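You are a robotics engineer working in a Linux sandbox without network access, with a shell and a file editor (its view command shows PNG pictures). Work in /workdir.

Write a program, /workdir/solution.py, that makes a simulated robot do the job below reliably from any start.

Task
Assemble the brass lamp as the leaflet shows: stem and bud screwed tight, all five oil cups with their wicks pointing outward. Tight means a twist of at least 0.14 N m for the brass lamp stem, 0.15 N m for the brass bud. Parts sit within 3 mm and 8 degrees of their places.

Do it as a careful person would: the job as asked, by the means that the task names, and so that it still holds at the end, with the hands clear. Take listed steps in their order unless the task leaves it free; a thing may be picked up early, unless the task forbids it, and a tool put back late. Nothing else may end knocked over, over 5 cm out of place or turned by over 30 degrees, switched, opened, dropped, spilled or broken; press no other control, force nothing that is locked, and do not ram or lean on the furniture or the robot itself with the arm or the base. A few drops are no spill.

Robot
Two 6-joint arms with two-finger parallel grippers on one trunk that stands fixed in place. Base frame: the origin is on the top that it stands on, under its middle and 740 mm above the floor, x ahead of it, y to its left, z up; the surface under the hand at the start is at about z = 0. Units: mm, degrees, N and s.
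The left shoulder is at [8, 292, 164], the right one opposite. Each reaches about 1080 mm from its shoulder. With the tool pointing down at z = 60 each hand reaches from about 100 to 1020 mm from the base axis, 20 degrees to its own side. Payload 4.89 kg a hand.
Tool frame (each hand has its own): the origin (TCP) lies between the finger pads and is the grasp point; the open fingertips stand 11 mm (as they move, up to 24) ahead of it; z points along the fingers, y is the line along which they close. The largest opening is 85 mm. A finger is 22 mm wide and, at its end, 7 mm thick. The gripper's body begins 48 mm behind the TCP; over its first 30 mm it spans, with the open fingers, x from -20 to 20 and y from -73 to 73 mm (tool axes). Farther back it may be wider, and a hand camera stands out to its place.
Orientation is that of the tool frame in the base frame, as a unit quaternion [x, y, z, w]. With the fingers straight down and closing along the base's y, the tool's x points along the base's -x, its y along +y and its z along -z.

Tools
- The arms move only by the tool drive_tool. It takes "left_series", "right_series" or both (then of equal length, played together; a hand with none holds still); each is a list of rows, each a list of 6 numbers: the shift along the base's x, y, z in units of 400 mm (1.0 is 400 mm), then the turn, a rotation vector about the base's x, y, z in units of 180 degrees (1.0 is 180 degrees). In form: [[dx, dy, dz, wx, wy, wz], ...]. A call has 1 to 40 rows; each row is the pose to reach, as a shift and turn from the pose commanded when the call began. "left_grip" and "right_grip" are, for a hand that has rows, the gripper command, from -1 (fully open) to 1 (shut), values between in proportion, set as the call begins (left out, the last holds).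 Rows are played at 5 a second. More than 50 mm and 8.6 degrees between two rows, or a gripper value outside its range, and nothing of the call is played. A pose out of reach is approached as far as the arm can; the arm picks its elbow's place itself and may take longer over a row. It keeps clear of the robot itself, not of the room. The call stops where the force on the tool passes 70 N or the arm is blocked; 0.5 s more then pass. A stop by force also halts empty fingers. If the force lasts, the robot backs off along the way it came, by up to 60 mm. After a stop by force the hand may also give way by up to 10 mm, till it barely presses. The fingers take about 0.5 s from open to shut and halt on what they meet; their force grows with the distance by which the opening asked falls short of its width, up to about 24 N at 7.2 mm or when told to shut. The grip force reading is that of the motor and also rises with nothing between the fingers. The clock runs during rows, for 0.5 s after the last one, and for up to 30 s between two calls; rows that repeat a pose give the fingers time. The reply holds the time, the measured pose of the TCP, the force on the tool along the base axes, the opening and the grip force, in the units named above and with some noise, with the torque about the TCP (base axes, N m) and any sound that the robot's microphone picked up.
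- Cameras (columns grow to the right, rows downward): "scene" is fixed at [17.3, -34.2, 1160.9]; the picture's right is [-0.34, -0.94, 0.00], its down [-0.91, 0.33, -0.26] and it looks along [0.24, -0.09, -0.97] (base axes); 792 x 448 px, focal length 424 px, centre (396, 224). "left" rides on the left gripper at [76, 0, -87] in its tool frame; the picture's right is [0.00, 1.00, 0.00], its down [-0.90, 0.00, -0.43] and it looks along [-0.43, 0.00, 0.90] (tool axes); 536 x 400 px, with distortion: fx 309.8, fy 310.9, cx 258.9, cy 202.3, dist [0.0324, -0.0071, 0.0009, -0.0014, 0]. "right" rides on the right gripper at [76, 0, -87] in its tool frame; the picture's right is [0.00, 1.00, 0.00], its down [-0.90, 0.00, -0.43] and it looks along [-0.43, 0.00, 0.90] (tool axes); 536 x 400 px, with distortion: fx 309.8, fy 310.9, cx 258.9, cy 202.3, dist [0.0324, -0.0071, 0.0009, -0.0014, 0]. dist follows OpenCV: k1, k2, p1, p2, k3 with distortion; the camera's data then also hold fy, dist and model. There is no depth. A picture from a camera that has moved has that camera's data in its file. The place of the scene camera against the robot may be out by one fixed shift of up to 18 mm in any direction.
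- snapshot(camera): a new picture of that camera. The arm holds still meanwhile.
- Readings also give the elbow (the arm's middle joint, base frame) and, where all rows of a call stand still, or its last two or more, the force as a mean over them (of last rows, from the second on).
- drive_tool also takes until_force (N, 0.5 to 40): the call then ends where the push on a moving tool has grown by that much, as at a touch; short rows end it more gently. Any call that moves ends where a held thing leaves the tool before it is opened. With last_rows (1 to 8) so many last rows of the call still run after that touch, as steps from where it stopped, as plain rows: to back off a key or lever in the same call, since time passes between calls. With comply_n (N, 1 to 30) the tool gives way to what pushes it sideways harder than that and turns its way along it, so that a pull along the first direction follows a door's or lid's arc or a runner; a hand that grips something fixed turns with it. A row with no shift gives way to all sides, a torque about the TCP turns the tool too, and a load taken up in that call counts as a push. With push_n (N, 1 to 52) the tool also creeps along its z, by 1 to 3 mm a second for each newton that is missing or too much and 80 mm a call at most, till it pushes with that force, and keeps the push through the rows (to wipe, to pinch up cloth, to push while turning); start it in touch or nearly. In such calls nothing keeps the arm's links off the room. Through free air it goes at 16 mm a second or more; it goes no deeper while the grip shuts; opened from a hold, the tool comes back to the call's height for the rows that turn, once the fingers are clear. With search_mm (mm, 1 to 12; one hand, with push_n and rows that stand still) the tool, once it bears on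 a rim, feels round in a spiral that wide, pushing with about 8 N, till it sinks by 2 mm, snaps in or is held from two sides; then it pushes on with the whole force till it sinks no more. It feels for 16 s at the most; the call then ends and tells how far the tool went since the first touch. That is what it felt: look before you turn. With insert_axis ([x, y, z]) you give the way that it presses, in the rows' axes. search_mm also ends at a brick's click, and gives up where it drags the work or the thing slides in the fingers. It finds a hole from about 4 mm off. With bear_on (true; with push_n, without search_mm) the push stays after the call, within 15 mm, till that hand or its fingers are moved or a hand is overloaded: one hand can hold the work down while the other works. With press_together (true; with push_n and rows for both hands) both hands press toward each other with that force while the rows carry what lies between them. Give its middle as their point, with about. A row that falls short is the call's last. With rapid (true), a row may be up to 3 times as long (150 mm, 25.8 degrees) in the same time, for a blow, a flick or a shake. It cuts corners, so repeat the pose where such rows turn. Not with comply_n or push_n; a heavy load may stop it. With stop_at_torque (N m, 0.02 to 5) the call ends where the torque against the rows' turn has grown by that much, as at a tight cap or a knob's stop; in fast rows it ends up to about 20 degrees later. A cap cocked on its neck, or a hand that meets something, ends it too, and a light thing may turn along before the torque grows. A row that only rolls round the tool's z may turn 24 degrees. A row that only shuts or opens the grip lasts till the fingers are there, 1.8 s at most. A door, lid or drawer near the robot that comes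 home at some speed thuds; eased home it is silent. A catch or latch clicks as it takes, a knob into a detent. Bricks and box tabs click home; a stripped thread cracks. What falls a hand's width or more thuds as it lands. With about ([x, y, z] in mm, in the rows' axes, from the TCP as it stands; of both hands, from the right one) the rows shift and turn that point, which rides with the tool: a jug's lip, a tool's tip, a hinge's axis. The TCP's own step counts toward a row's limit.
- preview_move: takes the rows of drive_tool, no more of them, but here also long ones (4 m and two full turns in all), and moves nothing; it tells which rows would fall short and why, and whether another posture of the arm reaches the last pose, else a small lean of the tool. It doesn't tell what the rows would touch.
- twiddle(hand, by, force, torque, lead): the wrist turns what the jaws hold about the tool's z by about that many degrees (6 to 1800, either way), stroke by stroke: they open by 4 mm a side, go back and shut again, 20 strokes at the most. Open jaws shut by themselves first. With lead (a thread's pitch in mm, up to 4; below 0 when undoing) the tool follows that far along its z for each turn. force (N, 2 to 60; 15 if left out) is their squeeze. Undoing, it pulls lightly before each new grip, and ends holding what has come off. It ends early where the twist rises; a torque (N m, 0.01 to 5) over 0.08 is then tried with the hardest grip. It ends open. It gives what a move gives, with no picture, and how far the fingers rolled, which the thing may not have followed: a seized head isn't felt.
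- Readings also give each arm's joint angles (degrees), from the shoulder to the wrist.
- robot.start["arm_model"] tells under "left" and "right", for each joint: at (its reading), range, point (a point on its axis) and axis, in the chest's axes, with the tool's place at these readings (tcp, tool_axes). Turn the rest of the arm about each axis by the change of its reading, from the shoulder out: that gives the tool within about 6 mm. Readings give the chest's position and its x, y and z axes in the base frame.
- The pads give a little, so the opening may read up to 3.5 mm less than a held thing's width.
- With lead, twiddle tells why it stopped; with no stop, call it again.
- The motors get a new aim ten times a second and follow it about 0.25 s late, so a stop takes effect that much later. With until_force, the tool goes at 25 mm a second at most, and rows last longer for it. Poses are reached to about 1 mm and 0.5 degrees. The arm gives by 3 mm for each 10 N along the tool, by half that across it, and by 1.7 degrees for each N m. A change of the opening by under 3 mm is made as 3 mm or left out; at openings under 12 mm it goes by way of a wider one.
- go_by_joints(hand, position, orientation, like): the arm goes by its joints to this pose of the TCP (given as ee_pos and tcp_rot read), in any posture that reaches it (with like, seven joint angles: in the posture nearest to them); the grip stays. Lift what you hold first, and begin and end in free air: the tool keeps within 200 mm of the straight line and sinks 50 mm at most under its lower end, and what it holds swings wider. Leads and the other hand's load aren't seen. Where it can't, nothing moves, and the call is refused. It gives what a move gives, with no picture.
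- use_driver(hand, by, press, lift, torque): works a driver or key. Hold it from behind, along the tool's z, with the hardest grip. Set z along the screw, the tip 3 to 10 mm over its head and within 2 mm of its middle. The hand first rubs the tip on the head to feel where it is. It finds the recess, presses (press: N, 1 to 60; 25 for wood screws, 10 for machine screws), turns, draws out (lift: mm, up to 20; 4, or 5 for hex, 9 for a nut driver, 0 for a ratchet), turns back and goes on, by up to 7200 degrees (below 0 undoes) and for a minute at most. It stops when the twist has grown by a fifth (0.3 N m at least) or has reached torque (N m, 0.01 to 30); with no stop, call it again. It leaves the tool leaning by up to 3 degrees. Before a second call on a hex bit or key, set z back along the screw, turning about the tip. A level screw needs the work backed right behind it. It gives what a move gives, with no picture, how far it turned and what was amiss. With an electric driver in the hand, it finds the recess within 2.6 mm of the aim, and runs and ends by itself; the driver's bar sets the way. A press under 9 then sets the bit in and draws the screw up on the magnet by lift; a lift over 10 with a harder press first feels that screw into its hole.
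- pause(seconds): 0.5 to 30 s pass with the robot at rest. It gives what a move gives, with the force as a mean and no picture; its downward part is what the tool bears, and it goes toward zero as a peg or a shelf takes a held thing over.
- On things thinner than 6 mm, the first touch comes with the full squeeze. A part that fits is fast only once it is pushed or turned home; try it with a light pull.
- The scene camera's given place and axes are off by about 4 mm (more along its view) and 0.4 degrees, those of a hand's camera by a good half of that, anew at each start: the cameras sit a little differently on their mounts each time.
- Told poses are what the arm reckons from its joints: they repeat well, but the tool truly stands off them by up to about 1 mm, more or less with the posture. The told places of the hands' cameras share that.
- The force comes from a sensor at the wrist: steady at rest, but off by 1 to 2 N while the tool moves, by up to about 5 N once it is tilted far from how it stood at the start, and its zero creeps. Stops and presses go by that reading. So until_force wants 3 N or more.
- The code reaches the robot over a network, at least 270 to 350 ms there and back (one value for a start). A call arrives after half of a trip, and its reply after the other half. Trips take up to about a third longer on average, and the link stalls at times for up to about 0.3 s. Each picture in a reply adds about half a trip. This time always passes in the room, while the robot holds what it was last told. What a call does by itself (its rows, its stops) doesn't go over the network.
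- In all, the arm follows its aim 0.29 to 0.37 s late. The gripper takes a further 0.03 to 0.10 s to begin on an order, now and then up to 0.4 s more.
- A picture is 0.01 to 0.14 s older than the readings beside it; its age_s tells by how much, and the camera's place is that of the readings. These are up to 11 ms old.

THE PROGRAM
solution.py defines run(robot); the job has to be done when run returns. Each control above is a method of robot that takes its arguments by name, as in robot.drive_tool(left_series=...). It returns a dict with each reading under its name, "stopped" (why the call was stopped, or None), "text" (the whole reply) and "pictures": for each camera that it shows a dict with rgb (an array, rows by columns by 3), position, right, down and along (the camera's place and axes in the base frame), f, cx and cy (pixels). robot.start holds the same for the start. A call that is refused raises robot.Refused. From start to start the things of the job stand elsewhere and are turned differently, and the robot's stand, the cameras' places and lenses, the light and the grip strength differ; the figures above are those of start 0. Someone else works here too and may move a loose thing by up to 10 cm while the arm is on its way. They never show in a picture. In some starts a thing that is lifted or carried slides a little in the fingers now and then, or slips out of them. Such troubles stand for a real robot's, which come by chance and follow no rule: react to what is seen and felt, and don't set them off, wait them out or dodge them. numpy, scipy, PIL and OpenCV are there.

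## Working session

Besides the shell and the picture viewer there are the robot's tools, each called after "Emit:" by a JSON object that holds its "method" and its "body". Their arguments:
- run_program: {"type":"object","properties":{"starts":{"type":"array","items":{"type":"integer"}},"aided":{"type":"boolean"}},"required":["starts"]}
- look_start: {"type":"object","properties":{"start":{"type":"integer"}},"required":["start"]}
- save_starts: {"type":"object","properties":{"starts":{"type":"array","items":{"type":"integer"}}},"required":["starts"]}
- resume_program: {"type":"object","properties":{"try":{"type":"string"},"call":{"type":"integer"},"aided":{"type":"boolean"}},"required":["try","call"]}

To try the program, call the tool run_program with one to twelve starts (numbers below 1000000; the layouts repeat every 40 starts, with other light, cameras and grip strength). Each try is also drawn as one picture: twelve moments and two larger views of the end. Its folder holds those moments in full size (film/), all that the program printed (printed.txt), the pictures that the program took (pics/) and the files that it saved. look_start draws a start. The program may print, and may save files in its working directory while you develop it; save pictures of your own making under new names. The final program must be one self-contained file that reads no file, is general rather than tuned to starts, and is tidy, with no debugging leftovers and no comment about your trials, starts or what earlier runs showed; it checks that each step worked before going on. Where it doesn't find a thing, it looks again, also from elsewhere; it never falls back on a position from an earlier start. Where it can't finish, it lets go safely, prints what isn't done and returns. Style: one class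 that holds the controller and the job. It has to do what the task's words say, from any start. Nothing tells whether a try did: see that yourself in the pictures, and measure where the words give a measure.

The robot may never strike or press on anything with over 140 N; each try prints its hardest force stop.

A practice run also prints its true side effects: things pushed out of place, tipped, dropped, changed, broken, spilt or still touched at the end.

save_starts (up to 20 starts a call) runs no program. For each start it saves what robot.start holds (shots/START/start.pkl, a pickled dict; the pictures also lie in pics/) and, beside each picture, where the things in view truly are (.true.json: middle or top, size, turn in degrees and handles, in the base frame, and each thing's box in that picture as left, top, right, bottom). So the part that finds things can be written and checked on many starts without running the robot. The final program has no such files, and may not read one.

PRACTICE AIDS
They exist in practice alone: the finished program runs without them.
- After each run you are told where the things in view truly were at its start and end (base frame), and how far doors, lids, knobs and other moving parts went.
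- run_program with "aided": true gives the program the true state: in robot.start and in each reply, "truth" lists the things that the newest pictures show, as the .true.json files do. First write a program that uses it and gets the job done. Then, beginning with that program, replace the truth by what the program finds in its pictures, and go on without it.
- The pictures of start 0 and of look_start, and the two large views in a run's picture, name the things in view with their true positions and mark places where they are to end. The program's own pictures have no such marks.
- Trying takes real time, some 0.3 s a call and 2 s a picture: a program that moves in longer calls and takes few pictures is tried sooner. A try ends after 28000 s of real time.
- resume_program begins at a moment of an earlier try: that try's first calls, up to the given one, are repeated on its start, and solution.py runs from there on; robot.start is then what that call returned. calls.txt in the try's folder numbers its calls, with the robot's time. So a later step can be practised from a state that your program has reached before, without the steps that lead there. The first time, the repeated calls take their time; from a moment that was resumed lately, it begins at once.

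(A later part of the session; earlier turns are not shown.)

```bash
cd /workdir && ls && wc -l src/*.py && cat /tmp/ed.py && cat src/d_motion.py
```

```text
dev
ov.py
pics
runs
shots
solution.py
src
start0
  207 src/a_geometry.py
  138 src/b_shapes.py
  415 src/c_vision.py
  287 src/d_motion.py
  548 src/e_job.py
 1595 total
def sub(p, a, b, n=1):
    s=open(p).read(); assert s.count(a)==n, (p,a,s.count(a)); open(p,'w').write(s.replace(a,b))
def between(p, a, b, new):
    s=open(p).read(); i=s.index(a); j=s.index(b,i); open(p,'w').write(s[:i]+new+s[j:])
G,S,V,M,J=['/workdir/src/'+f for f in ('a_geometry.py','b_shapes.py','c_vision.py','d_motion.py','e_job.py')]
# ---------------------------------------------------------------- ways to hold a part

# For each family of grips: the height on the part at which the pads touch, the width there, the openings to come
# with, how far the fingertips may reach past that height, the headings of the jaws with how far their middle lies
# off the part's axis, and how much the family is disliked. A cup is taken across its bowl near the rim, along its
# spout, across its bowl near the bottom (where it lies upside down) or by its pin.
ALL_ROUND = [(angle, 0) for angle in range(0, 360, 15)]
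BESIDE_SPOUT = [(angle, 0) for angle, _ in ALL_ROUND if abs(wrap(angle, 180)) <= 45]
GRIP_FAMILIES = {
    "stem": [(66, 30, (48,), (11, 6), ALL_ROUND, 0)],
    "bracket": [(20, 30, (48,), (6, 2), ALL_ROUND, 0)],
    "bud": [(20, 26, (44, 37), (11, 7, 3), ALL_ROUND, 0)],
    "cup": [(26, 42, (58, 51), (15, 10, 5), BESIDE_SPOUT, 0),
            (26, 51, (66, 60), (15, 10, 5), [(90, -4.5), (270, 4.5)], 12),
            (15, 42, (58, 51), (9, 6), BESIDE_SPOUT, 25),
            (5, 8, (24,), (4,), ALL_ROUND[::2], 40)],
}


@functools.cache
def grips_for(kind):
    """The ways to hold a part, each with the tool's pose in the part's frame."""
    grips, top = [], shape_of(kind).skin[:, 2].max()
    for height, width, openings, bites, headings, dislike in GRIP_FAMILIES[kind]:
        for opening, bite, (angle, aside), pitch in itertools.product(openings, bites, headings, range(-180, 180, 15)):
            pose = turn(Z, angle) @ shift(0, aside, height) @ turn(Y, pitch) @ DOWN
            beside_spout = abs(wrap(angle, 180)) ** 2 / 300 if kind == "cup" and width == 42 else 0
            seen_end_on = 25 if kind == "bud" and 0 < pitch < 75 else 0
            grips.append(SimpleNamespace(
                pose=pose @ shift(0, 0, bite - fingertip(width)), width=width, opening=opening, pitch=pitch,
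                advance=fingertip(width) - fingertip(opening), way=max(bite + top - height + 22, 60),
                cost=dislike + beside_spout + seen_end_on + (pitch / 15) ** 2 + bites[0] - bite + openings[0] - opening))
    return grips


def pushes_for(part, move, cost, room_distance):
    """The ways to set the shut fingers behind a part that is to make a move, in the form of grips."""
    points, pushes = carry(part.pose, part.shape.points), []
    lane = shift(middle_of(part)[:2], points[:, 2].min()) @ turn(Z, heading(move))
    along, across, up = carry(invert(lane), points).T
    for aside, height, gap in itertools.product(range(-42, 43, 7), (5, 14, 25), (8, 13, 18, 26)):
        in_the_way = np.abs(across - aside) < 4
        if not (up[in_the_way] > height + 8).any():
            continue
        tip = lane @ shift(along[in_the_way].min() - gap, aside, height)
        if room_distance(carry(tip, 7 * BALL * (1, 1, 0)), part).min() > TIGHT[0]:
            pushes += [SimpleNamespace(
                pose=invert(part.pose) @ tip @ turn(Z, yaw) @ turn(Y, tilt) @ DOWN @ shift(0, 0, -fingertip(0)),
                opening=0, advance=0, way=60, move=move + (gap - 10) * unit(move),
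                cost=cost + gap / 2 + height + 2 * abs(aside) + abs(wrap(yaw - 90, 180)) / 15)
                for yaw, tilt in itertools.product(range(0, 360, 30), range(-30, 31, 15))]
    return pushes


# ---------------------------------------------------------------- the job

PARTS = ("stem", "bracket", "bud") + ("cup",) * 5
THREADED, PITCH = ("stem", "bud"), 1.25
RUN_DOWN_TORQUE, FINAL_TORQUE = 0.2, 0.26
# Heights over its seat at which a part stands on the rim, is surely in the hole, and is as deep as it goes unturned.
DEPTHS = {"stem": (11, 8, 5.5), "bracket": (36, 20, 0), "bud": (10, 7.7, 5.5), "cup": (11.4, 8, 0)}
FEELING = [radius * level(angle)[:2] for radius, angles in
           ((0, [0]), (1.3, (0, 180, 60, 240, 120, 300)), (2.4, range(30, 390, 40))) for angle in angles]

# The qualities of fit that are asked for, and how far things may be from where they are expected.
LIKELY, GOOD, SURE = 0.22, 0.3, 0.4
ON_TABLE, ON_THE_SPOT = np.array([0.1, 0.1, 4, 2, 2, 0.4]), np.array([2, 2, 2, 1, 1, 1])
GRIPPED, SLID = np.array([0.5, 1, 1.5, 1, 0.8, 0.25]), np.array([4, 6, 6, 5, 0.8, 3])
TABLE = (np.arange(-150, 800, 6), np.arange(-800, 800, 6), (10, 20, 30, 42))
OVERVIEW = [(300, 260, 20), (300, -80, 20), (300, -400, 20)]
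NOOKS = [(80, -170, 20), (520, -330, 20), (200, -560, 20), (470, 0, 20), (100, 170, 20), (520, 330, 20), (200, 520, 20),
         (-60, -250, 20), (-60, 250, 20)]

WORKSPACE = ((90, -560, -50), (650, 560, 300))
ROBOT_GAP, ROOM_GAP = 42.0, 25.0
END_CAP, LINK_GAPS = 25.0, (20, 20, 25, 22, 20, 10)
TIGHT = (1.5, 5.0)
PARKED = np.array([0.0, -5.0, 52.0, 47.0, 90.0, 0.0])
SWINGS = (0.0, 60.0)
# Ever wider sideways shifts for the first and the last leg of a route.
DETOURS = np.random.default_rng(0).normal(size=(90, 2, 2)) * 190 * np.linspace(0, 1, 90)[:, None, None] ** 0.4


class LampAssembler:
    """Drives the two arms, keeps track of what stands on the table and assembles the lamp."""

    def __init__(self, robot):
        self.robot = robot
        self.reading = robot.start
        self.scenery, self.loose, self.unexplained = [], [], []
        self.lamp, self.tight_heading = None, None
        self.active, self.swing = HANDS[0], 0
        self.arms = {}
        for hand in HANDS:
            base = np.add(robot.start["chest position"], robot.start["arm_model"][hand]["point"][0])
            self.arms[hand] = SimpleNamespace(
                side=-np.sign(base[1]), base=base, grip=None, gripped=None, held=None, mishaps=[],
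                mount=invert(self.tool(hand)) @ camera_pose(robot.start["pictures"][hand]), correction=np.eye(4), slack=3.0)

    # ------------------------------------------------------------ readings and plain moves

    def tool(self, hand):
        pose = shift(self.reading[hand + "_ee_pos"])
        pose[:3, :3] = Rotation.from_quat(self.reading[hand + "_tcp_rot"]).as_matrix()
        return pose

    def joints(self, hand):
        return np.delete(self.reading[hand + "_joint angles"], 2)

    def opening(self, hand):
        return self.reading[hand + "_opening"]

    def force(self, hand):
        return np.array(self.reading[hand + "_contact_force"])

    def play(self, hand, poses, opening=None, **options):
        """One call of drive_tool; tells whether the hand got to the last pose."""
        start = self.tool(hand)
        options[hand + "_series"] = [[*((pose[:3, 3] - start[:3, 3]) / 400), *(rotation_between(start, pose) / 180)]
                                     for pose in poses]
        if opening is not None:
            options[hand + "_grip"] = float(np.clip(1 - 2 * opening / FULL_OPENING, -1, 1))
        self.reading = self.robot.drive_tool(**options)
        end = self.tool(hand)
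        return (not self.reading["stopped"] and length(end[:3, 3] - poses[-1][:3, 3]) < 4
                and length(rotation_between(end, poses[-1])) < 2.5)

    def follow(self, hand, poses, **options):
        """Plays poses, and the way between them, in as many calls as they need."""
        poses = list(poses)
        while poses:
            start = self.tool(hand)
            poses[:1] = self.line(start, poses[0], 49)
            count = len(list(itertools.takewhile(lambda pose: length(rotation_between(start, pose)) < 165, poses[:40])))
            if not self.play(hand, poses[:count], **options):
                return False
            poses = poses[count:]
        return True

    @staticmethod
    def line(start, end, step=45.0):
        count = max(length(end[:3, 3] - start[:3, 3]) / step, length(rotation_between(start, end)) / 8, 1)
        return [blend(start, end, share) for share in np.linspace(0, 1, int(np.ceil(count)) + 1)[1:]]

    def slide(self, hand, goal, step, **options):
        """Moves a hand along a straight line, by a step each row."""
        return self.follow(hand, self.line(self.tool(hand), goal, step) + [goal], **options)

    def set_jaws(self, hand, opening):
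        self.play(hand, [self.tool(hand)] * 3, opening)

    # ------------------------------------------------------------ keeping clear

    def things(self, but=None):
        return [thing for thing in self.scenery + self.loose + [self.lamp] if thing and thing is not but]

    def room_distance(self, points, but=None):
        """The distance from points to the table, the wall behind it and the things on it, exact up to 100 mm."""
        wall = max([thing.pose[0, 3] + LEAFLET_DEPTH + 45 for thing in self.scenery if thing.kind == "leaflet"] + [700])
        distance = np.minimum(points[..., 2], wall - points[..., 0])
        for thing in self.things(but):
            near = length(points - middle_of(thing)) < thing.shape.size + 100
            distance[near] = np.minimum(distance[near], thing_distance(thing, points[near]))
        return distance

    def room_gap(self, hand, joints, opening, held=None, but=None):
        """For each posture, how far the arm, the gripper and its load stay from everything in the room."""
        at = arm_points(self.arms[hand], joints)
        points = gripper_points(round(opening))
        if held:
            points = np.vstack([points, carry(held.pose, held.shape.points[::2])])
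        gap = self.room_distance(carry(at.tool, points), but).min(1)
        links = arm_links(at)[3:]
        centres = np.stack([np.linspace(start - END_CAP * unit(end - start), end, 9, axis=1) for start, end, _ in links], 1)
        radii = np.add([radius for _, _, radius in links], LINK_GAPS)
        return np.minimum(gap, (self.room_distance(centres, but).min(2) - radii).min(1))

    def robot_gap(self, hand, joints, opening, other_joints):
        """For each posture, how far the arm stays from its own root, the mast and the other arm."""
        at, other = arm_points(self.arms[hand], joints), arm_points(self.arms[OTHER[hand]], other_joints)
        links, counts = arm_links(at), (3, 8, 3, 8, 3, 3, 3)
        wide, half = 45 + 0.12 * opening, opening / 2
        balls = np.array([(0, 0, -65, 35), (0, wide, -60, 20), (0, -wide, -60, 20), (80, 0, -100, 30),
                          (0, half, -15, 18), (0, -half, -15, 18), (0, half, 10, 12), (0, -half, 10, 12)])
        centres = np.concatenate([np.linspace(start, end, count, axis=1) for (start, end, _), count in zip(links[2:], counts)]
                                 + [carry(at.tool, balls[:, :3])], 1)
        radii = np.hstack([np.repeat([radius for _, _, radius in links[2:]], counts), balls[:, 3]])
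        other_arm = [(start, end, radius + 7) for start, end, radius in arm_links(other)]
        other_hand = [(*carry(other.tool[0], ends), 30) for ends in
                      ([(0, 45, -60), (0, 45, 10)], [(0, -45, -60), (0, -45, 10)], [(0, 0, -100), (80, 0, -100)])]
        gaps = [(capsule_distance(centres, *link) - radii).min(1) for link in MAST + other_arm + other_hand]
        gaps += [(capsule_distance(centres[:, -17:], start[:, None], end[:, None], radius) - radii[-17:]).min(1)
                 for start, end, radius in links[:4]]
        return np.min(gaps, 0)

    def strain(self, hand, tools, opening, room, held=None, but=None):
        """How awkward each tool pose is, for each swing of the other arm; infinite where it can't be taken.

        Room is the least and the comfortable distance from the things around.
        """
        tools = np.reshape(tools, (-1, 4, 4))
        joints, good = arm_joints(self.arms[hand], tools)
        strain = np.full((len(SWINGS), len(tools)), np.inf)
        if good.any():
            gap = self.room_gap(hand, joints[good], opening, held, but)
            strain[:, good] = np.where(gap < room[0], np.inf, 15 * np.maximum(room[1] - gap, 0) / np.ptp(room))
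            good = np.isfinite(strain[0])
        for k, swing in enumerate(SWINGS if good.any() else ()):
            gap = self.robot_gap(hand, joints[good], opening, self.parked(swing))
            strain[k, good] += np.where(gap < 18, np.inf, (np.maximum(52 - gap, 0) / 3) ** 2) + 8 * bool(swing)
        for pose in self.arms[hand].mishaps:
            apart = length(tools[:, :3, 3] - pose[:3, 3]) / 40 + length((tools - pose)[:, :3, :3].reshape(-1, 9))
            strain += 60 * np.exp(-2 * apart ** 2)
        excess = joints[:, 0] / 2 - 25, np.abs(joints[:, 4] - 90) - 55, np.abs(joints[:, 5]) - 135
        return strain + np.maximum(excess, 0).sum(0)

    def route(self, hand, goal, opening):
        """Tool poses that lead to the goal by the joints, over or round whatever is in the way, or None."""
        start, routes = self.tool(hand), [(-np.inf, None)]
        low, high = sorted((start[2, 3], goal[2, 3]))
        heights = [min(high, 230), 0] + [height for height in (150, 210, 270, 340, 430, 540) if height > low + 20]
        for asides, height in itertools.product(DETOURS, heights):
            ends = [shift(aside, max(height - pose[2, 3], 0)) @ pose for pose, aside in zip((start, goal), asides)]
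            postures, reached = arm_joints(self.arms[hand], ends)
            if reached.all() or not (height or asides.any()):
                corners = [start, ends[0], *self.joint_line(hand, *postures), ends[1], goal]
                poses = [pose for a, b in zip(corners, corners[1:]) if not np.allclose(a, b) for pose in self.line(a, b, 49)]
                routes.append((self.route_margin(hand, [start, *poses, goal], opening), poses + [goal]))
                if routes[-1][0] >= 0:
                    break
        margin, poses = max(routes, key=lambda entry: entry[0])
        return poses if margin > -10 else None

    def joint_line(self, hand, first, last):
        """The tool's poses, a row apart, between two postures."""
        fine = arm_points(self.arms[hand], np.linspace(first, last, 120)).tool
        turned = np.degrees(Rotation.from_matrix(fine[1:, :3, :3] @ fine[:-1, :3, :3].transpose(0, 2, 1)).magnitude())
        rows = np.cumsum(np.maximum(length(np.diff(fine[:, :3, 3], axis=0)) / 42, turned / 7.2))
        return fine[np.searchsorted(rows, np.linspace(0, rows[-1], int(rows[-1]) + 2)[1:-1]) + 1]

    def route_margin(self, hand, poses, opening):
        """How much room a route has to spare; near its ends it may be as tight as the poses it joins."""
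        dense = np.array([pose for a, b in zip(poses, poses[1:]) for pose in (a, blend(a, b, 0.5))])
        joints, reached = arm_joints(self.arms[hand], dense)
        if not reached[2:].all():
            return -np.inf
        room = self.room_gap(hand, joints, opening, self.arms[hand].held)
        robot = self.robot_gap(hand, joints, opening, self.joints(OTHER[hand]))
        from_start, to_goal = (length(dense[:, :2, 3] - dense[end, :2, 3]) for end in (0, -1))
        spare = room - np.minimum(ROOM_GAP, np.minimum(room[0] + from_start / 4, room[-1] + to_goal / 4) - 1)
        robot -= np.minimum(ROBOT_GAP, np.minimum(robot[0] + from_start / 8, robot[-1] + to_goal / 8) - 4)
        return min(np.where(room < 8, 10 * spare, spare).min(), robot.min())

    def travel(self, hand, goal, opening=None):
        """Moves a hand through free air; tells whether it got there, and remembers the goal if it didn't."""
        poses = self.route(hand, goal, max(opening or 0, self.opening(hand)))
        if poses and self.follow(hand, poses, opening=opening):
            return True
        self.arms[hand].mishaps.append(goal)
        return False

    @staticmethod
    def parked(swing):
        return PARKED + (swing, 0, 0, 0, 0, 0)

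    def is_parked(self, hand, swing):
        return np.abs(self.joints(hand) - self.parked(swing))[:5].max() < 4

    def park(self, hand, swing=0.0):
        """Raises an arm out of the other's way, swung toward the middle by so many degrees."""
        for _ in range(3):
            joints = self.parked(swing)
            joints[5] = np.clip(self.joints(hand)[5], -100, 100)
            if self.is_parked(hand, swing) or self.travel(hand, arm_points(self.arms[hand], joints).tool[0]):
                return True
            self.slide(hand, shift(0, 0, 30) @ self.tool(hand) @ shift(0, 0, -30), 5, until_force=10)
        return False

    def visit(self, hand, swing, goal, opening):
        """Takes a hand to a pose after the other arm has made room, with one of the SWINGS."""
        other = OTHER[hand]
        if not self.is_parked(other, SWINGS[swing]):
            if not (self.park(self.active) and self.park(OTHER[self.active]) and self.park(other, SWINGS[swing])):
                return False
        self.active, self.swing = hand, swing
        return self.travel(hand, goal, opening)
```

```bash
cd /workdir && cat src/e_job.py | head -420
```

```text
    # ------------------------------------------------------------ looking

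    def look(self, hand):
        """A view from a hand's camera, with the robot's own parts masked."""
        arm, other = self.arms[hand], OTHER[hand]
        picture = self.robot.snapshot(camera=hand)["pictures"][hand]
        view = make_view(picture, camera_pose(picture) @ arm.correction, arm.slack)
        view.arm, view.tool = arm, camera_pose(picture) @ invert(arm.mount)
        links = (MAST + arm_links(arm_points(arm, self.joints(hand)))[:6]
                 + arm_links(arm_points(self.arms[other], self.joints(other))))
        hide(view, [carry(view.tool, block) for block in finger_blocks(self.opening(hand))]
             + [np.vstack([start + radius * BALL, end + radius * BALL]) for start, end, radius in links])
        return view

    def outlooks(self, hand, spot, distance, dips, but):
        """Tool poses from which a hand's camera sees a spot: their bearings, postures and costs for each swing."""
        arm, sights, tools = self.arms[hand], grid(distance * np.array([1, 1.35]), range(0, 360, 20), dips), []
        for reach, bearing, dip in sights:
            camera = shift(spot) @ turn(Z, bearing + 90) @ turn(X, 90 + dip) @ shift(0, 0, -reach) @ turn(X, -8)
            tools.append(camera @ invert(arm.mount))
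        tools = np.array(tools)
        joints = arm_joints(arm, tools)[0]
        probes = spot + np.array([0 * X, X, -X, Y, -Y]) * distance / 12
        rays = np.linspace(probes, carry(tools, [arm.mount[:3, 3]]), 24, axis=2)[:, :, 2:]
        blocked = self.room_distance(rays, but) < 3
        for start, end, radius in (MAST + arm_links(arm_points(arm, joints))[:6]
                                   + arm_links(arm_points(self.arms[OTHER[hand]], self.parked(0)))[:4]):
            blocked |= capsule_distance(rays, start.reshape(-1, 1, 1, 3), end.reshape(-1, 1, 1, 3), radius) < 10
        costs = 60 * blocked.any(2).mean(1) + 40 * (sights[:, 0] / distance - 1) + np.abs(sights[:, 2] - dips[0]) / 3
        return SimpleNamespace(hand=hand, tools=tools, joints=joints, bearings=sights[:, 1],
                               costs=costs + self.strain(hand, tools, FULL_OPENING, (20, 35)))

    def look_round(self, spot, distance, count, dips=(58, 70, 45, 32), hands=HANDS, but=None):
        """Views of a spot from several sides."""
        choices, views = [self.outlooks(hand, np.array(spot, float), distance, dips, but) for hand in hands], []
        for _ in range(count + 4):
            costs = np.array([choice.costs + 14 * (choice.hand != self.active)
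                              + (np.abs(choice.joints - self.joints(choice.hand)) * (1, 1, 1, 1, 1, 0.6)).max(1) / 15
                              for choice in choices])
            which, swing, index = np.unravel_index(costs.argmin(), costs.shape)
            if len(views) == count or np.isinf(costs.min()):
                break
            choice = choices[which]
            if self.visit(choice.hand, swing, choice.tools[index], FULL_OPENING):
                views.append(self.look(choice.hand))
            for other in choices:
                apart = np.abs(wrap(other.bearings - choice.bearings[index]))
                other.costs += np.maximum(60 - apart, 0) + np.maximum(min(320 / count, 120) - apart, 0) / 4
        return views

    def locate_lamp(self, views):
        """Updates the lamp's pose, also if it has been moved; tells whether the views show it."""
        lamp = track(self.lamp, views, ON_TABLE, 2)
        if lamp.quality < GOOD:
            moved = find_lamp(lamp.kind, views, lamp.pose[:3, 3], 120)
            lamp = moved if moved.quality > 1.25 * lamp.quality else lamp
        if lamp.quality > LIKELY:
            self.lamp = make_thing(lamp.kind, lamp.pose)
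        return lamp.quality > LIKELY

    def calibrate(self, hand):
        """Finds how a camera really sits on its hand, from views of the foot from four sides."""
        arm = self.arms[hand]
        for _ in range(3):
            views = self.look_round(middle_of(self.lamp), 250, 4, (70, 58), (hand,))
            if len(views) > 2 and self.locate_lamp(views):
                foot = fit(self.lamp, [altered(view, slack=0.5) for view in views], (0.1, 0.1, 1, 30, 30, 0.1),
                           (6, 5, 4, 3, 2, 2, 1.5, 1, 1, 1), shift(self.lamp.pose[:2, 3], 0), (0.2, 0.2, 0.2, 3, 3, 3))
                if foot.quality > GOOD:
                    self.lamp, arm.correction, arm.slack = make_thing(foot.kind, foot.pose), foot.mount_error, 0.5
                    return

    def unmounted(self):
        """The kinds of the parts that are still to go on the lamp, in their order."""
        mounted = [kind for kind, _ in self.lamp.kind] if self.lamp else []
        return [kind for k, kind in enumerate(PARTS) if PARTS[:k].count(kind) >= mounted.count(kind)]

    def unfound(self):
        found = [part.kind for part in self.loose]
        return [kind for kind in dict.fromkeys(self.unmounted()) if found.count(kind) < self.unmounted().count(kind)]

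    def take_stock(self, views):
        """Forgets the loose parts that the views show to be gone, and looks for new ones on the table and on the lamp."""
        self.loose = [part for part in self.loose if brass_share(part, views) > 0.5]
        self.discover(views, TABLE, (-2, 26))
        if self.unfound():
            seat = SEAT_HEIGHTS[self.unfound()[0]]
            above = (*(self.lamp.pose[:2, 3:] + np.arange(-96, 97, 6)), seat + np.array([-5, 10, 25, 40]))
            self.discover(views, above, (seat - 25, seat + 30))

    def discover(self, views, axes, floors):
        """Recognises the missing parts that show within a grid."""
        tried = []
        while self.unfound() and len(tried) < 20:
            shown = [screened(view, self.things()) for view in views]
            spots = [spot for spot in brass_spots(shown, axes) if all(length(spot - old) > 12 for old in tried)]
            if not spots:
                break
            for spot in spots:
                near = best_views(shown, spot)
                if len(near) > 1 and self.unfound() and all(thing_distance(part, spot) > 12 for part in self.loose):
                    part = max((recognise(kind, near, spot, max(14, 0.4 * shape_of(kind).size), floors)
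                                for kind in self.unfound()), key=lambda thing: thing.evidence)
                    if part.evidence > (10 if part.quality > GOOD else 20):
                        self.loose.append(make_thing(part.kind, part.pose))
                    else:
                        self.unexplained.append(spot)
            tried += spots

    def survey(self, dips):
        """Looks the whole table over from high up; tells whether the lamp's foot is there."""
        views = [screened(view, []) for spot in OVERVIEW for view in self.look_round(spot, 500, 2, dips)]
        lamps = (find_lamp(self.lamp.kind if self.lamp else (("foot", 0),), best_views(views, spot), spot, 50)
                 for spot in brass_spots(views, TABLE)[:3] if best_views(views, spot))
        lamp = next((lamp for lamp in lamps if lamp.quality > LIKELY), None)
        if lamp:
            self.lamp = make_thing(lamp.kind, lamp.pose)
            for hand in (self.active, OTHER[self.active]):
                if self.arms[hand].slack > 1:
                    self.calibrate(hand)
            for view in views:
                view.pose, view.slack = view.tool @ view.arm.mount @ view.arm.correction, view.arm.slack + 0.7
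            self.scenery = find_flat("board", views, 2) + find_flat("leaflet", views, 1)
            self.take_stock(views)
        return lamp is not None

    def look_about(self, spot):
        """Looks for parts round a spot on the table."""
        views = self.look_round(spot, 330, 3, (50, 35, 65))
        if views and length(spot - self.lamp.pose[:3, 3]) < 200:
            self.locate_lamp(views)
        if views:
            self.take_stock(views)

    def forget(self, part):
        self.loose = [other for other in self.loose if other is not part]

    def examine(self, part):
        """A part's pose from two close views, or None; a weak fit counts only where it bears out what was thought."""
        middle, floor = middle_of(part), carry(part.pose, part.shape.points)[:, 2].min()
        views = self.look_round(middle, 150 + 0.8 * part.shape.size, 2, but=part)
        if len(views) < 2:
            return None
        if length((middle - self.lamp.pose[:3, 3])[:2]) < 100:
            self.locate_lamp([screened(view, [part]) for view in views])
        views = [screened(view, self.things(part), part) for view in views]
        seen = recognise(part.kind, views, middle, 14, (max(floor - 12, -2), floor + 10), part)
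        expected = length(middle_of(seen) - middle) < 10 and length(seen.pose[:3, 2] - part.pose[:3, 2]) < 0.2
        if seen.quality > (LIKELY if expected else GOOD):
            return make_thing(seen.kind, seen.pose)
        for view in views:
            view.arm.mishaps.append(view.tool)
        return None

    def find(self, kind):
        """A loose part of a kind, freshly examined; where it is missing, the search widens step by step.

        It takes in the part's last place, any brass that wasn't recognised, the whole table and its nooks.
        """
        places, visited = [None] + NOOKS + [None], []
        for _ in range(len(places) + 20):
            part = next((part for part in self.loose if part.kind == kind), None)
            self.unexplained = [spot for spot in self.unexplained if all(length(spot - old) > 30 for old in visited)]
            if part:
                seen = self.examine(part)
                self.forget(part)
                if seen:
                    self.loose.insert(0, seen)
                    return seen
                self.look_about(middle_of(part))
            elif self.unexplained and len(visited) < 8:
                visited.append(self.unexplained.pop())
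                self.look_about(visited[-1])
            elif not places:
                break
            elif spot := places.pop(0):
                self.look_about(spot)
            else:
                self.survey((60, 72) if places else (50, 80))
        return None

    # ------------------------------------------------------------ planning

    def lamp_seats(self, held):
        """The poses in which a held part may go on the lamp."""
        if held.kind == "cup":
            return [self.lamp.pose @ seat_of("cup", socket) for socket in range(5) if ("cup", socket) not in self.lamp.kind]
        yaws = range(-180, 180, 72 if held.kind == "bracket" else 30)
        return [shift(self.lamp.pose[:2, 3], SEAT_HEIGHTS[held.kind]) @ turn(Z, yaw) for yaw in yaws]

    def table_seats(self, held):
        """Poses on free parts of the table, as near to upright as the grip on a held part allows."""
        spots, grip = grid(range(170, 440, 30), range(-330, 331, 30), [15]), invert(held.pose)
        free = np.min([thing_distance(thing, spots) for thing in self.things()], 0)
        spots = spots[np.argsort(length(spots - (300, 0, 0)) / 20 - np.minimum(free, held.shape.size + 45))[:3]]
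        pitch = lean(grip @ DOWN)
        attitude = turn(unit(np.cross(Z, grip[:3, 2])), max(pitch - np.clip(pitch / 2, 50, 62), 0))
        attitude[2, 3] = -carry(attitude, held.shape.points)[:, 2].min()
        return [shift(spot[:2], 0) @ turn(Z, yaw) @ attitude for spot in spots for yaw in range(0, 360, 45)]

    def seat_strain(self, hand, grip, tools):
        """How awkward it is, for each swing, to come down to each tool pose, let go and draw back."""
        ways = [tools @ shift(0, 0, grip.advance), tools @ shift(0, 0, -25), tools @ shift(0, 0, -grip.way),
                shift(0, 0, 25) @ tools, shift(0, 0, 75) @ tools]
        return self.strain(hand, ways, grip.opening, TIGHT).reshape(len(SWINGS), len(ways), -1).max(1)

    def plan(self, part, grips, seats_for=None, limit=np.inf):
        """The easiest way to take hold of a part and to bring it to one of the seats, or None."""
        tools = part.pose @ np.array([grip.pose for grip in grips])
        tilts, options = lean(tools @ DOWN), []
        for hand in HANDS:
            joints, good = arm_joints(self.arms[hand], tools)
            costs = (tilts / 15) ** 2 + np.abs(joints[:, 5]) / 40 + 5 * (hand != self.active) + [grip.cost for grip in grips]
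            options += [(costs[k], k, hand) for k in np.flatnonzero(good & (tilts < 68))]
        best = SimpleNamespace(cost=limit, hand=None)
        for cost, k, hand in sorted(options):
            if cost >= best.cost - 3:
                break
            grip = grips[k]
            way = np.array([tools[k] @ shift(0, 0, z) for z in (grip.advance, -12, -25, -37, -49, -grip.way)])
            fingers = carry(way, gripper_points(grip.opening))
            if fingers[..., 2].min() < TIGHT[0] or thing_distance(part, fingers).min() < (1 if grip.opening else 3):
                continue
            onward = [shift(0, 0, 20) @ way[3]] if grip.opening else [shift(grip.move * share) @ way[0] for share in (0.3, 0.6, 1)]
            cost += 2 * max(10 - thing_distance(self.lamp, fingers).min(), 0)
            costs = cost + self.strain(hand, [*way, *onward], grip.opening, TIGHT, but=part).max(1)
            if seats_for and costs.min() < best.cost:
                seats = np.array(seats_for(make_thing(part.kind, invert(grip.pose))))
                costs = costs + self.seat_strain(hand, grip, seats @ grip.pose).min(1)
            if costs.min() < best.cost:
                best = SimpleNamespace(cost=costs.min(), hand=hand, swing=costs.argmin(), grip=grip, seats_for=seats_for)
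        return best if best.hand else None

    def choose_seat(self, hand, seats_for):
        """The seat that is easiest for the part as it is really held, or None."""
        arm = self.arms[hand]
        if not self.still_holds(hand):
            return None
        seats = np.array(seats_for(arm.held))
        tools = seats @ invert(arm.held.pose)
        costs = self.seat_strain(hand, arm.grip, tools)[self.swing] + length(arm_joints(arm, tools)[0] - self.joints(hand)) / 30
        return seats[costs.argmin()] if np.isfinite(costs.min()) else None

    def ways_out(self, part):
        """The short moves along the table that a part is free to make, each with how cramped it leaves the part."""
        directions = np.array([level(angle) for angle in range(0, 360, 15)])
        moves = directions * (55 if part.kind == "cup" else 30)
        points = carry(part.pose, part.shape.points[::3]) + 4 * Z
        free = self.room_distance(points + np.linspace(moves / 3, moves, 3)[:, :, None], part).min((0, 2)) > 0.5
        halo = (points[::2, None] + 20 * directions[::4]).reshape(-1, 3)
        costs = -12 * np.minimum(self.room_distance(halo + moves[:, None], part), 15).mean(1)
        for link in MAST + [link for arm in self.arms.values() for link in arm_links(arm_points(arm, PARKED))[:2]]:
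            costs -= np.minimum(capsule_distance(middle_of(part) + moves, *link), 130)
        astray = np.maximum(box_distance(middle_of(part) + moves, *WORKSPACE), 0)
        free &= astray <= max(box_distance(middle_of(part), *WORKSPACE), 0)
        costs += 2 * astray
        return [(moves[k], costs[k] - costs.min()) for k in np.argsort(costs) if free[k]]

    # ------------------------------------------------------------ handling

    def reach_for(self, part, plan, doubt):
        """Brings the open jaws round a part, after a last look at it; tells whether they got there."""
        hand, grip = plan.hand, plan.grip
        if not self.visit(hand, plan.swing, part.pose @ grip.pose @ shift(0, 0, -grip.way), grip.opening):
            return False
        self.arms[hand].grip = grip
        view = screened(self.look(hand), [thing for thing in self.things() if length(middle_of(thing) - middle_of(part)) > 8])
        seen = fit(part, [view], doubt, expected=part.pose)
        goal = (seen if seen.quality > LIKELY else part).pose @ grip.pose
        if seen.quality > LIKELY:
            if self.follow(hand, [goal @ shift(0, 0, -grip.way)] * 2) and self.slide(hand, goal, 4, until_force=6):
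                return True
            self.slide(hand, goal @ shift(0, 0, -grip.way), 10)
        self.arms[hand].mishaps.append(goal)
        return False

    def note_released(self, hand):
        """Counts the part that a hand held as loose again, on whatever is below it."""
        arm = self.arms[hand]
        pose = self.tool(hand) @ arm.held.pose
        while (gap := self.room_distance(carry(pose, arm.held.shape.points)).min()) > 3:
            pose = shift(0, 0, -min(gap, 50) / 2) @ pose
        self.loose.insert(0, make_thing(arm.held.kind, pose))
        arm.held = None

    def still_holds(self, hand):
        if self.arms[hand].held and self.opening(hand) < 3:
            self.note_released(hand)
        return self.arms[hand].held is not None

    def let_go(self, hand):
        """Opens the jaws and draws back."""
        grip = self.arms[hand].grip
        if self.arms[hand].held:
            self.note_released(hand)
        self.set_jaws(hand, grip.opening)
        self.slide(hand, self.tool(hand) @ shift(0, 0, -grip.way), 12)

    def track_held(self, hand, view):
        """Updates how the part sits in the jaws; tells whether the view shows that.

        One picture says little about the distance along the line of sight, so that is kept unless the part has slid.
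        """
        arm = self.arms[hand]
        sight = middle_of(arm.gripped) - arm.mount[:3, 3]
        frame = turn(Y, heading(sight[[2, 0]]))
        view = screened(view, [self.lamp], make_thing(arm.held.kind, view.tool @ arm.held.pose))
        view = altered(view, pose=invert(view.tool @ frame) @ view.pose, slack=0.1)
        gripped = make_thing(arm.gripped.kind, invert(frame) @ arm.gripped.pose)
        held = fit(gripped, [view], GRIPPED, (2, 1.5, 1, 1, 1, 1), gripped.pose)
        if held.quality < SURE:
            slid = track(gripped, [view], SLID, 8)
            if slid.quality > GOOD and slid.evidence > 1.5 * max(held.evidence, 0) + 10:
                held, arm.gripped = slid, make_thing(slid.kind, frame @ slid.pose)
        if held.quality > LIKELY:
            arm.held = make_thing(held.kind, frame @ held.pose)
        return held.quality > LIKELY

    def pick(self, part, plan):
        """Grips a part and lifts it off; tells whether it is in the jaws."""
        hand, arm = plan.hand, self.arms[plan.hand]
        if not self.reach_for(part, plan, ON_THE_SPOT):
            return False
        self.set_jaws(hand, 0)
        tool = self.tool(hand)
        if -5 < self.opening(hand) - plan.grip.width < 3:
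            self.forget(part)
            arm.held = arm.gripped = make_thing(part.kind, invert(plan.grip.pose))
            self.slide(hand, shift(0, 0, 18 if lean(part.pose) < 15 else 5) @ tool, 3, until_force=12)
            if not self.reading["stopped"]:
                self.slide(hand, self.tool(hand) @ shift(0, 0, -45), 5, until_force=12)
            if not self.still_holds(hand) or not self.reading["stopped"]:
                return self.still_holds(hand)
            self.slide(hand, tool, 2, until_force=5)
        arm.mishaps.append(tool)
        self.let_go(hand)
        return False

    def push(self, part):
        """Pushes a part into the open with the shut fingers; tells whether there was a way to."""
        best = SimpleNamespace(cost=np.inf, grip=None)
        for move, cost in self.ways_out(part):
            pushes = pushes_for(part, move, cost, self.room_distance) if cost < best.cost else []
            best = pushes and self.plan(part, pushes, None, best.cost) or best
        if best.grip and self.reach_for(part, best, ON_THE_SPOT):
            self.arms[best.hand].mishaps.append(self.tool(best.hand))
            self.slide(best.hand, shift(best.grip.move) @ self.tool(best.hand), 3, until_force=6)
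            self.slide(best.hand, shift(-4 * unit(best.grip.move)) @ self.tool(best.hand), 3)
            self.let_go(best.hand)
            self.forget(part)
            self.look_about(middle_of(part) + best.grip.move)
        return best.grip is not None

    def sight_seat(self, hand, seat):
        """From one picture, the tool pose that puts the held part on the lamp's seat nearest to a given one, or None."""
        view = self.look(hand)
        if not self.track_held(hand, view):
            return None
        held = self.arms[hand].held
        view = screened(view, [make_thing(held.kind, view.tool @ held.pose)])
        before = self.lamp.pose
        if not self.locate_lamp([view]):
            return None
        seat = shift(self.lamp.pose[:3, 3] - before[:3, 3]) @ seat
        seat = min(self.lamp_seats(held), key=lambda other: length((other - seat)[:3].ravel()))
        return seat @ invert(held.pose)

    def insert(self, hand, goal):
        """Lowers the held part by feel; tells whether it went in.

        Where it meets a rim it tries again close by: first the way that the rim pushes it, then round the lowest touch.
        """
        rim, entered, home = DEPTHS[self.arms[hand].held.kind]
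        offsets, heights, free = list(FEELING), [], None
        for _ in range(len(FEELING) + 4):
            offset, above = offsets.pop(0), (heights or [rim])[-1] + 4
            raised = shift(self.tool(hand)[:2, 3] - goal[:2, 3], above) @ goal
            self.follow(hand, self.line(self.tool(hand), raised, 6) + [shift(offset, above) @ goal] * 2)
            free, pushes = self.force(hand) if free is None else free, sum(height < entered for height in heights)
            if self.still_holds(hand):
                self.slide(hand, shift(offset, -3) @ goal, 1.5, until_force=4 + 2 * pushes)
            *here, height = self.tool(hand)[:3, 3] - goal[:3, 3]
            aside = (self.force(hand) - free)[:2]
            if height < entered or length(aside) > 1.2:
                offsets.insert(0, offset + 0.6 * aside / max(length(aside), 1.5))
            elif height < min(heights, default=rim - 1) - 0.7:
                offsets = [here + step for step in FEELING]
            heights.append(height)
            if not (self.still_holds(hand) and offsets and home + 2 < height < rim + 3 and pushes + (height < entered) < 3):
                break
        return self.still_holds(hand) and height < entered

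    def put_on_lamp(self, hand):
        """Carries the held part to the lamp and sets it in its seat; tells whether the hand is empty."""
        arm = self.arms[hand]
        for _ in range(3):
            seat = self.choose_seat(hand, self.lamp_seats)
            if seat is None:
                break
            clear = self.lamp.shape.skin[:, 2].max() + 18 - seat[2, 3]
            if not self.travel(hand, shift(0, 0, clear) @ seat @ invert(arm.held.pose)):
                continue
            goal = self.sight_seat(hand, seat) if self.still_holds(hand) else None
            if goal is None or length((goal - self.tool(hand))[:2, 3]) > 15:
                continue
            rim = DEPTHS[arm.held.kind][0]
            if self.slide(hand, shift(0, 0, clear) @ goal, 5) and self.slide(hand, shift(0, 0, rim + 12) @ goal, 5, until_force=6):
                goal = self.sight_seat(hand, seat)
                if goal is not None and self.insert(hand, goal):
                    self.let_go(hand)
                    break
            self.slide(hand, shift(0, 0, 45) @ self.tool(hand), 6)
        return not self.still_holds(hand)

    def put_down(self, hand):
        """Sets the held part on a free part of the table, or else on what is below it."""
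        arm = self.arms[hand]
        for _ in range(3):
            seat = self.choose_seat(hand, self.table_seats)
            if seat is None or self.travel(hand, shift(0, 0, 45) @ seat @ invert(arm.held.pose)):
```

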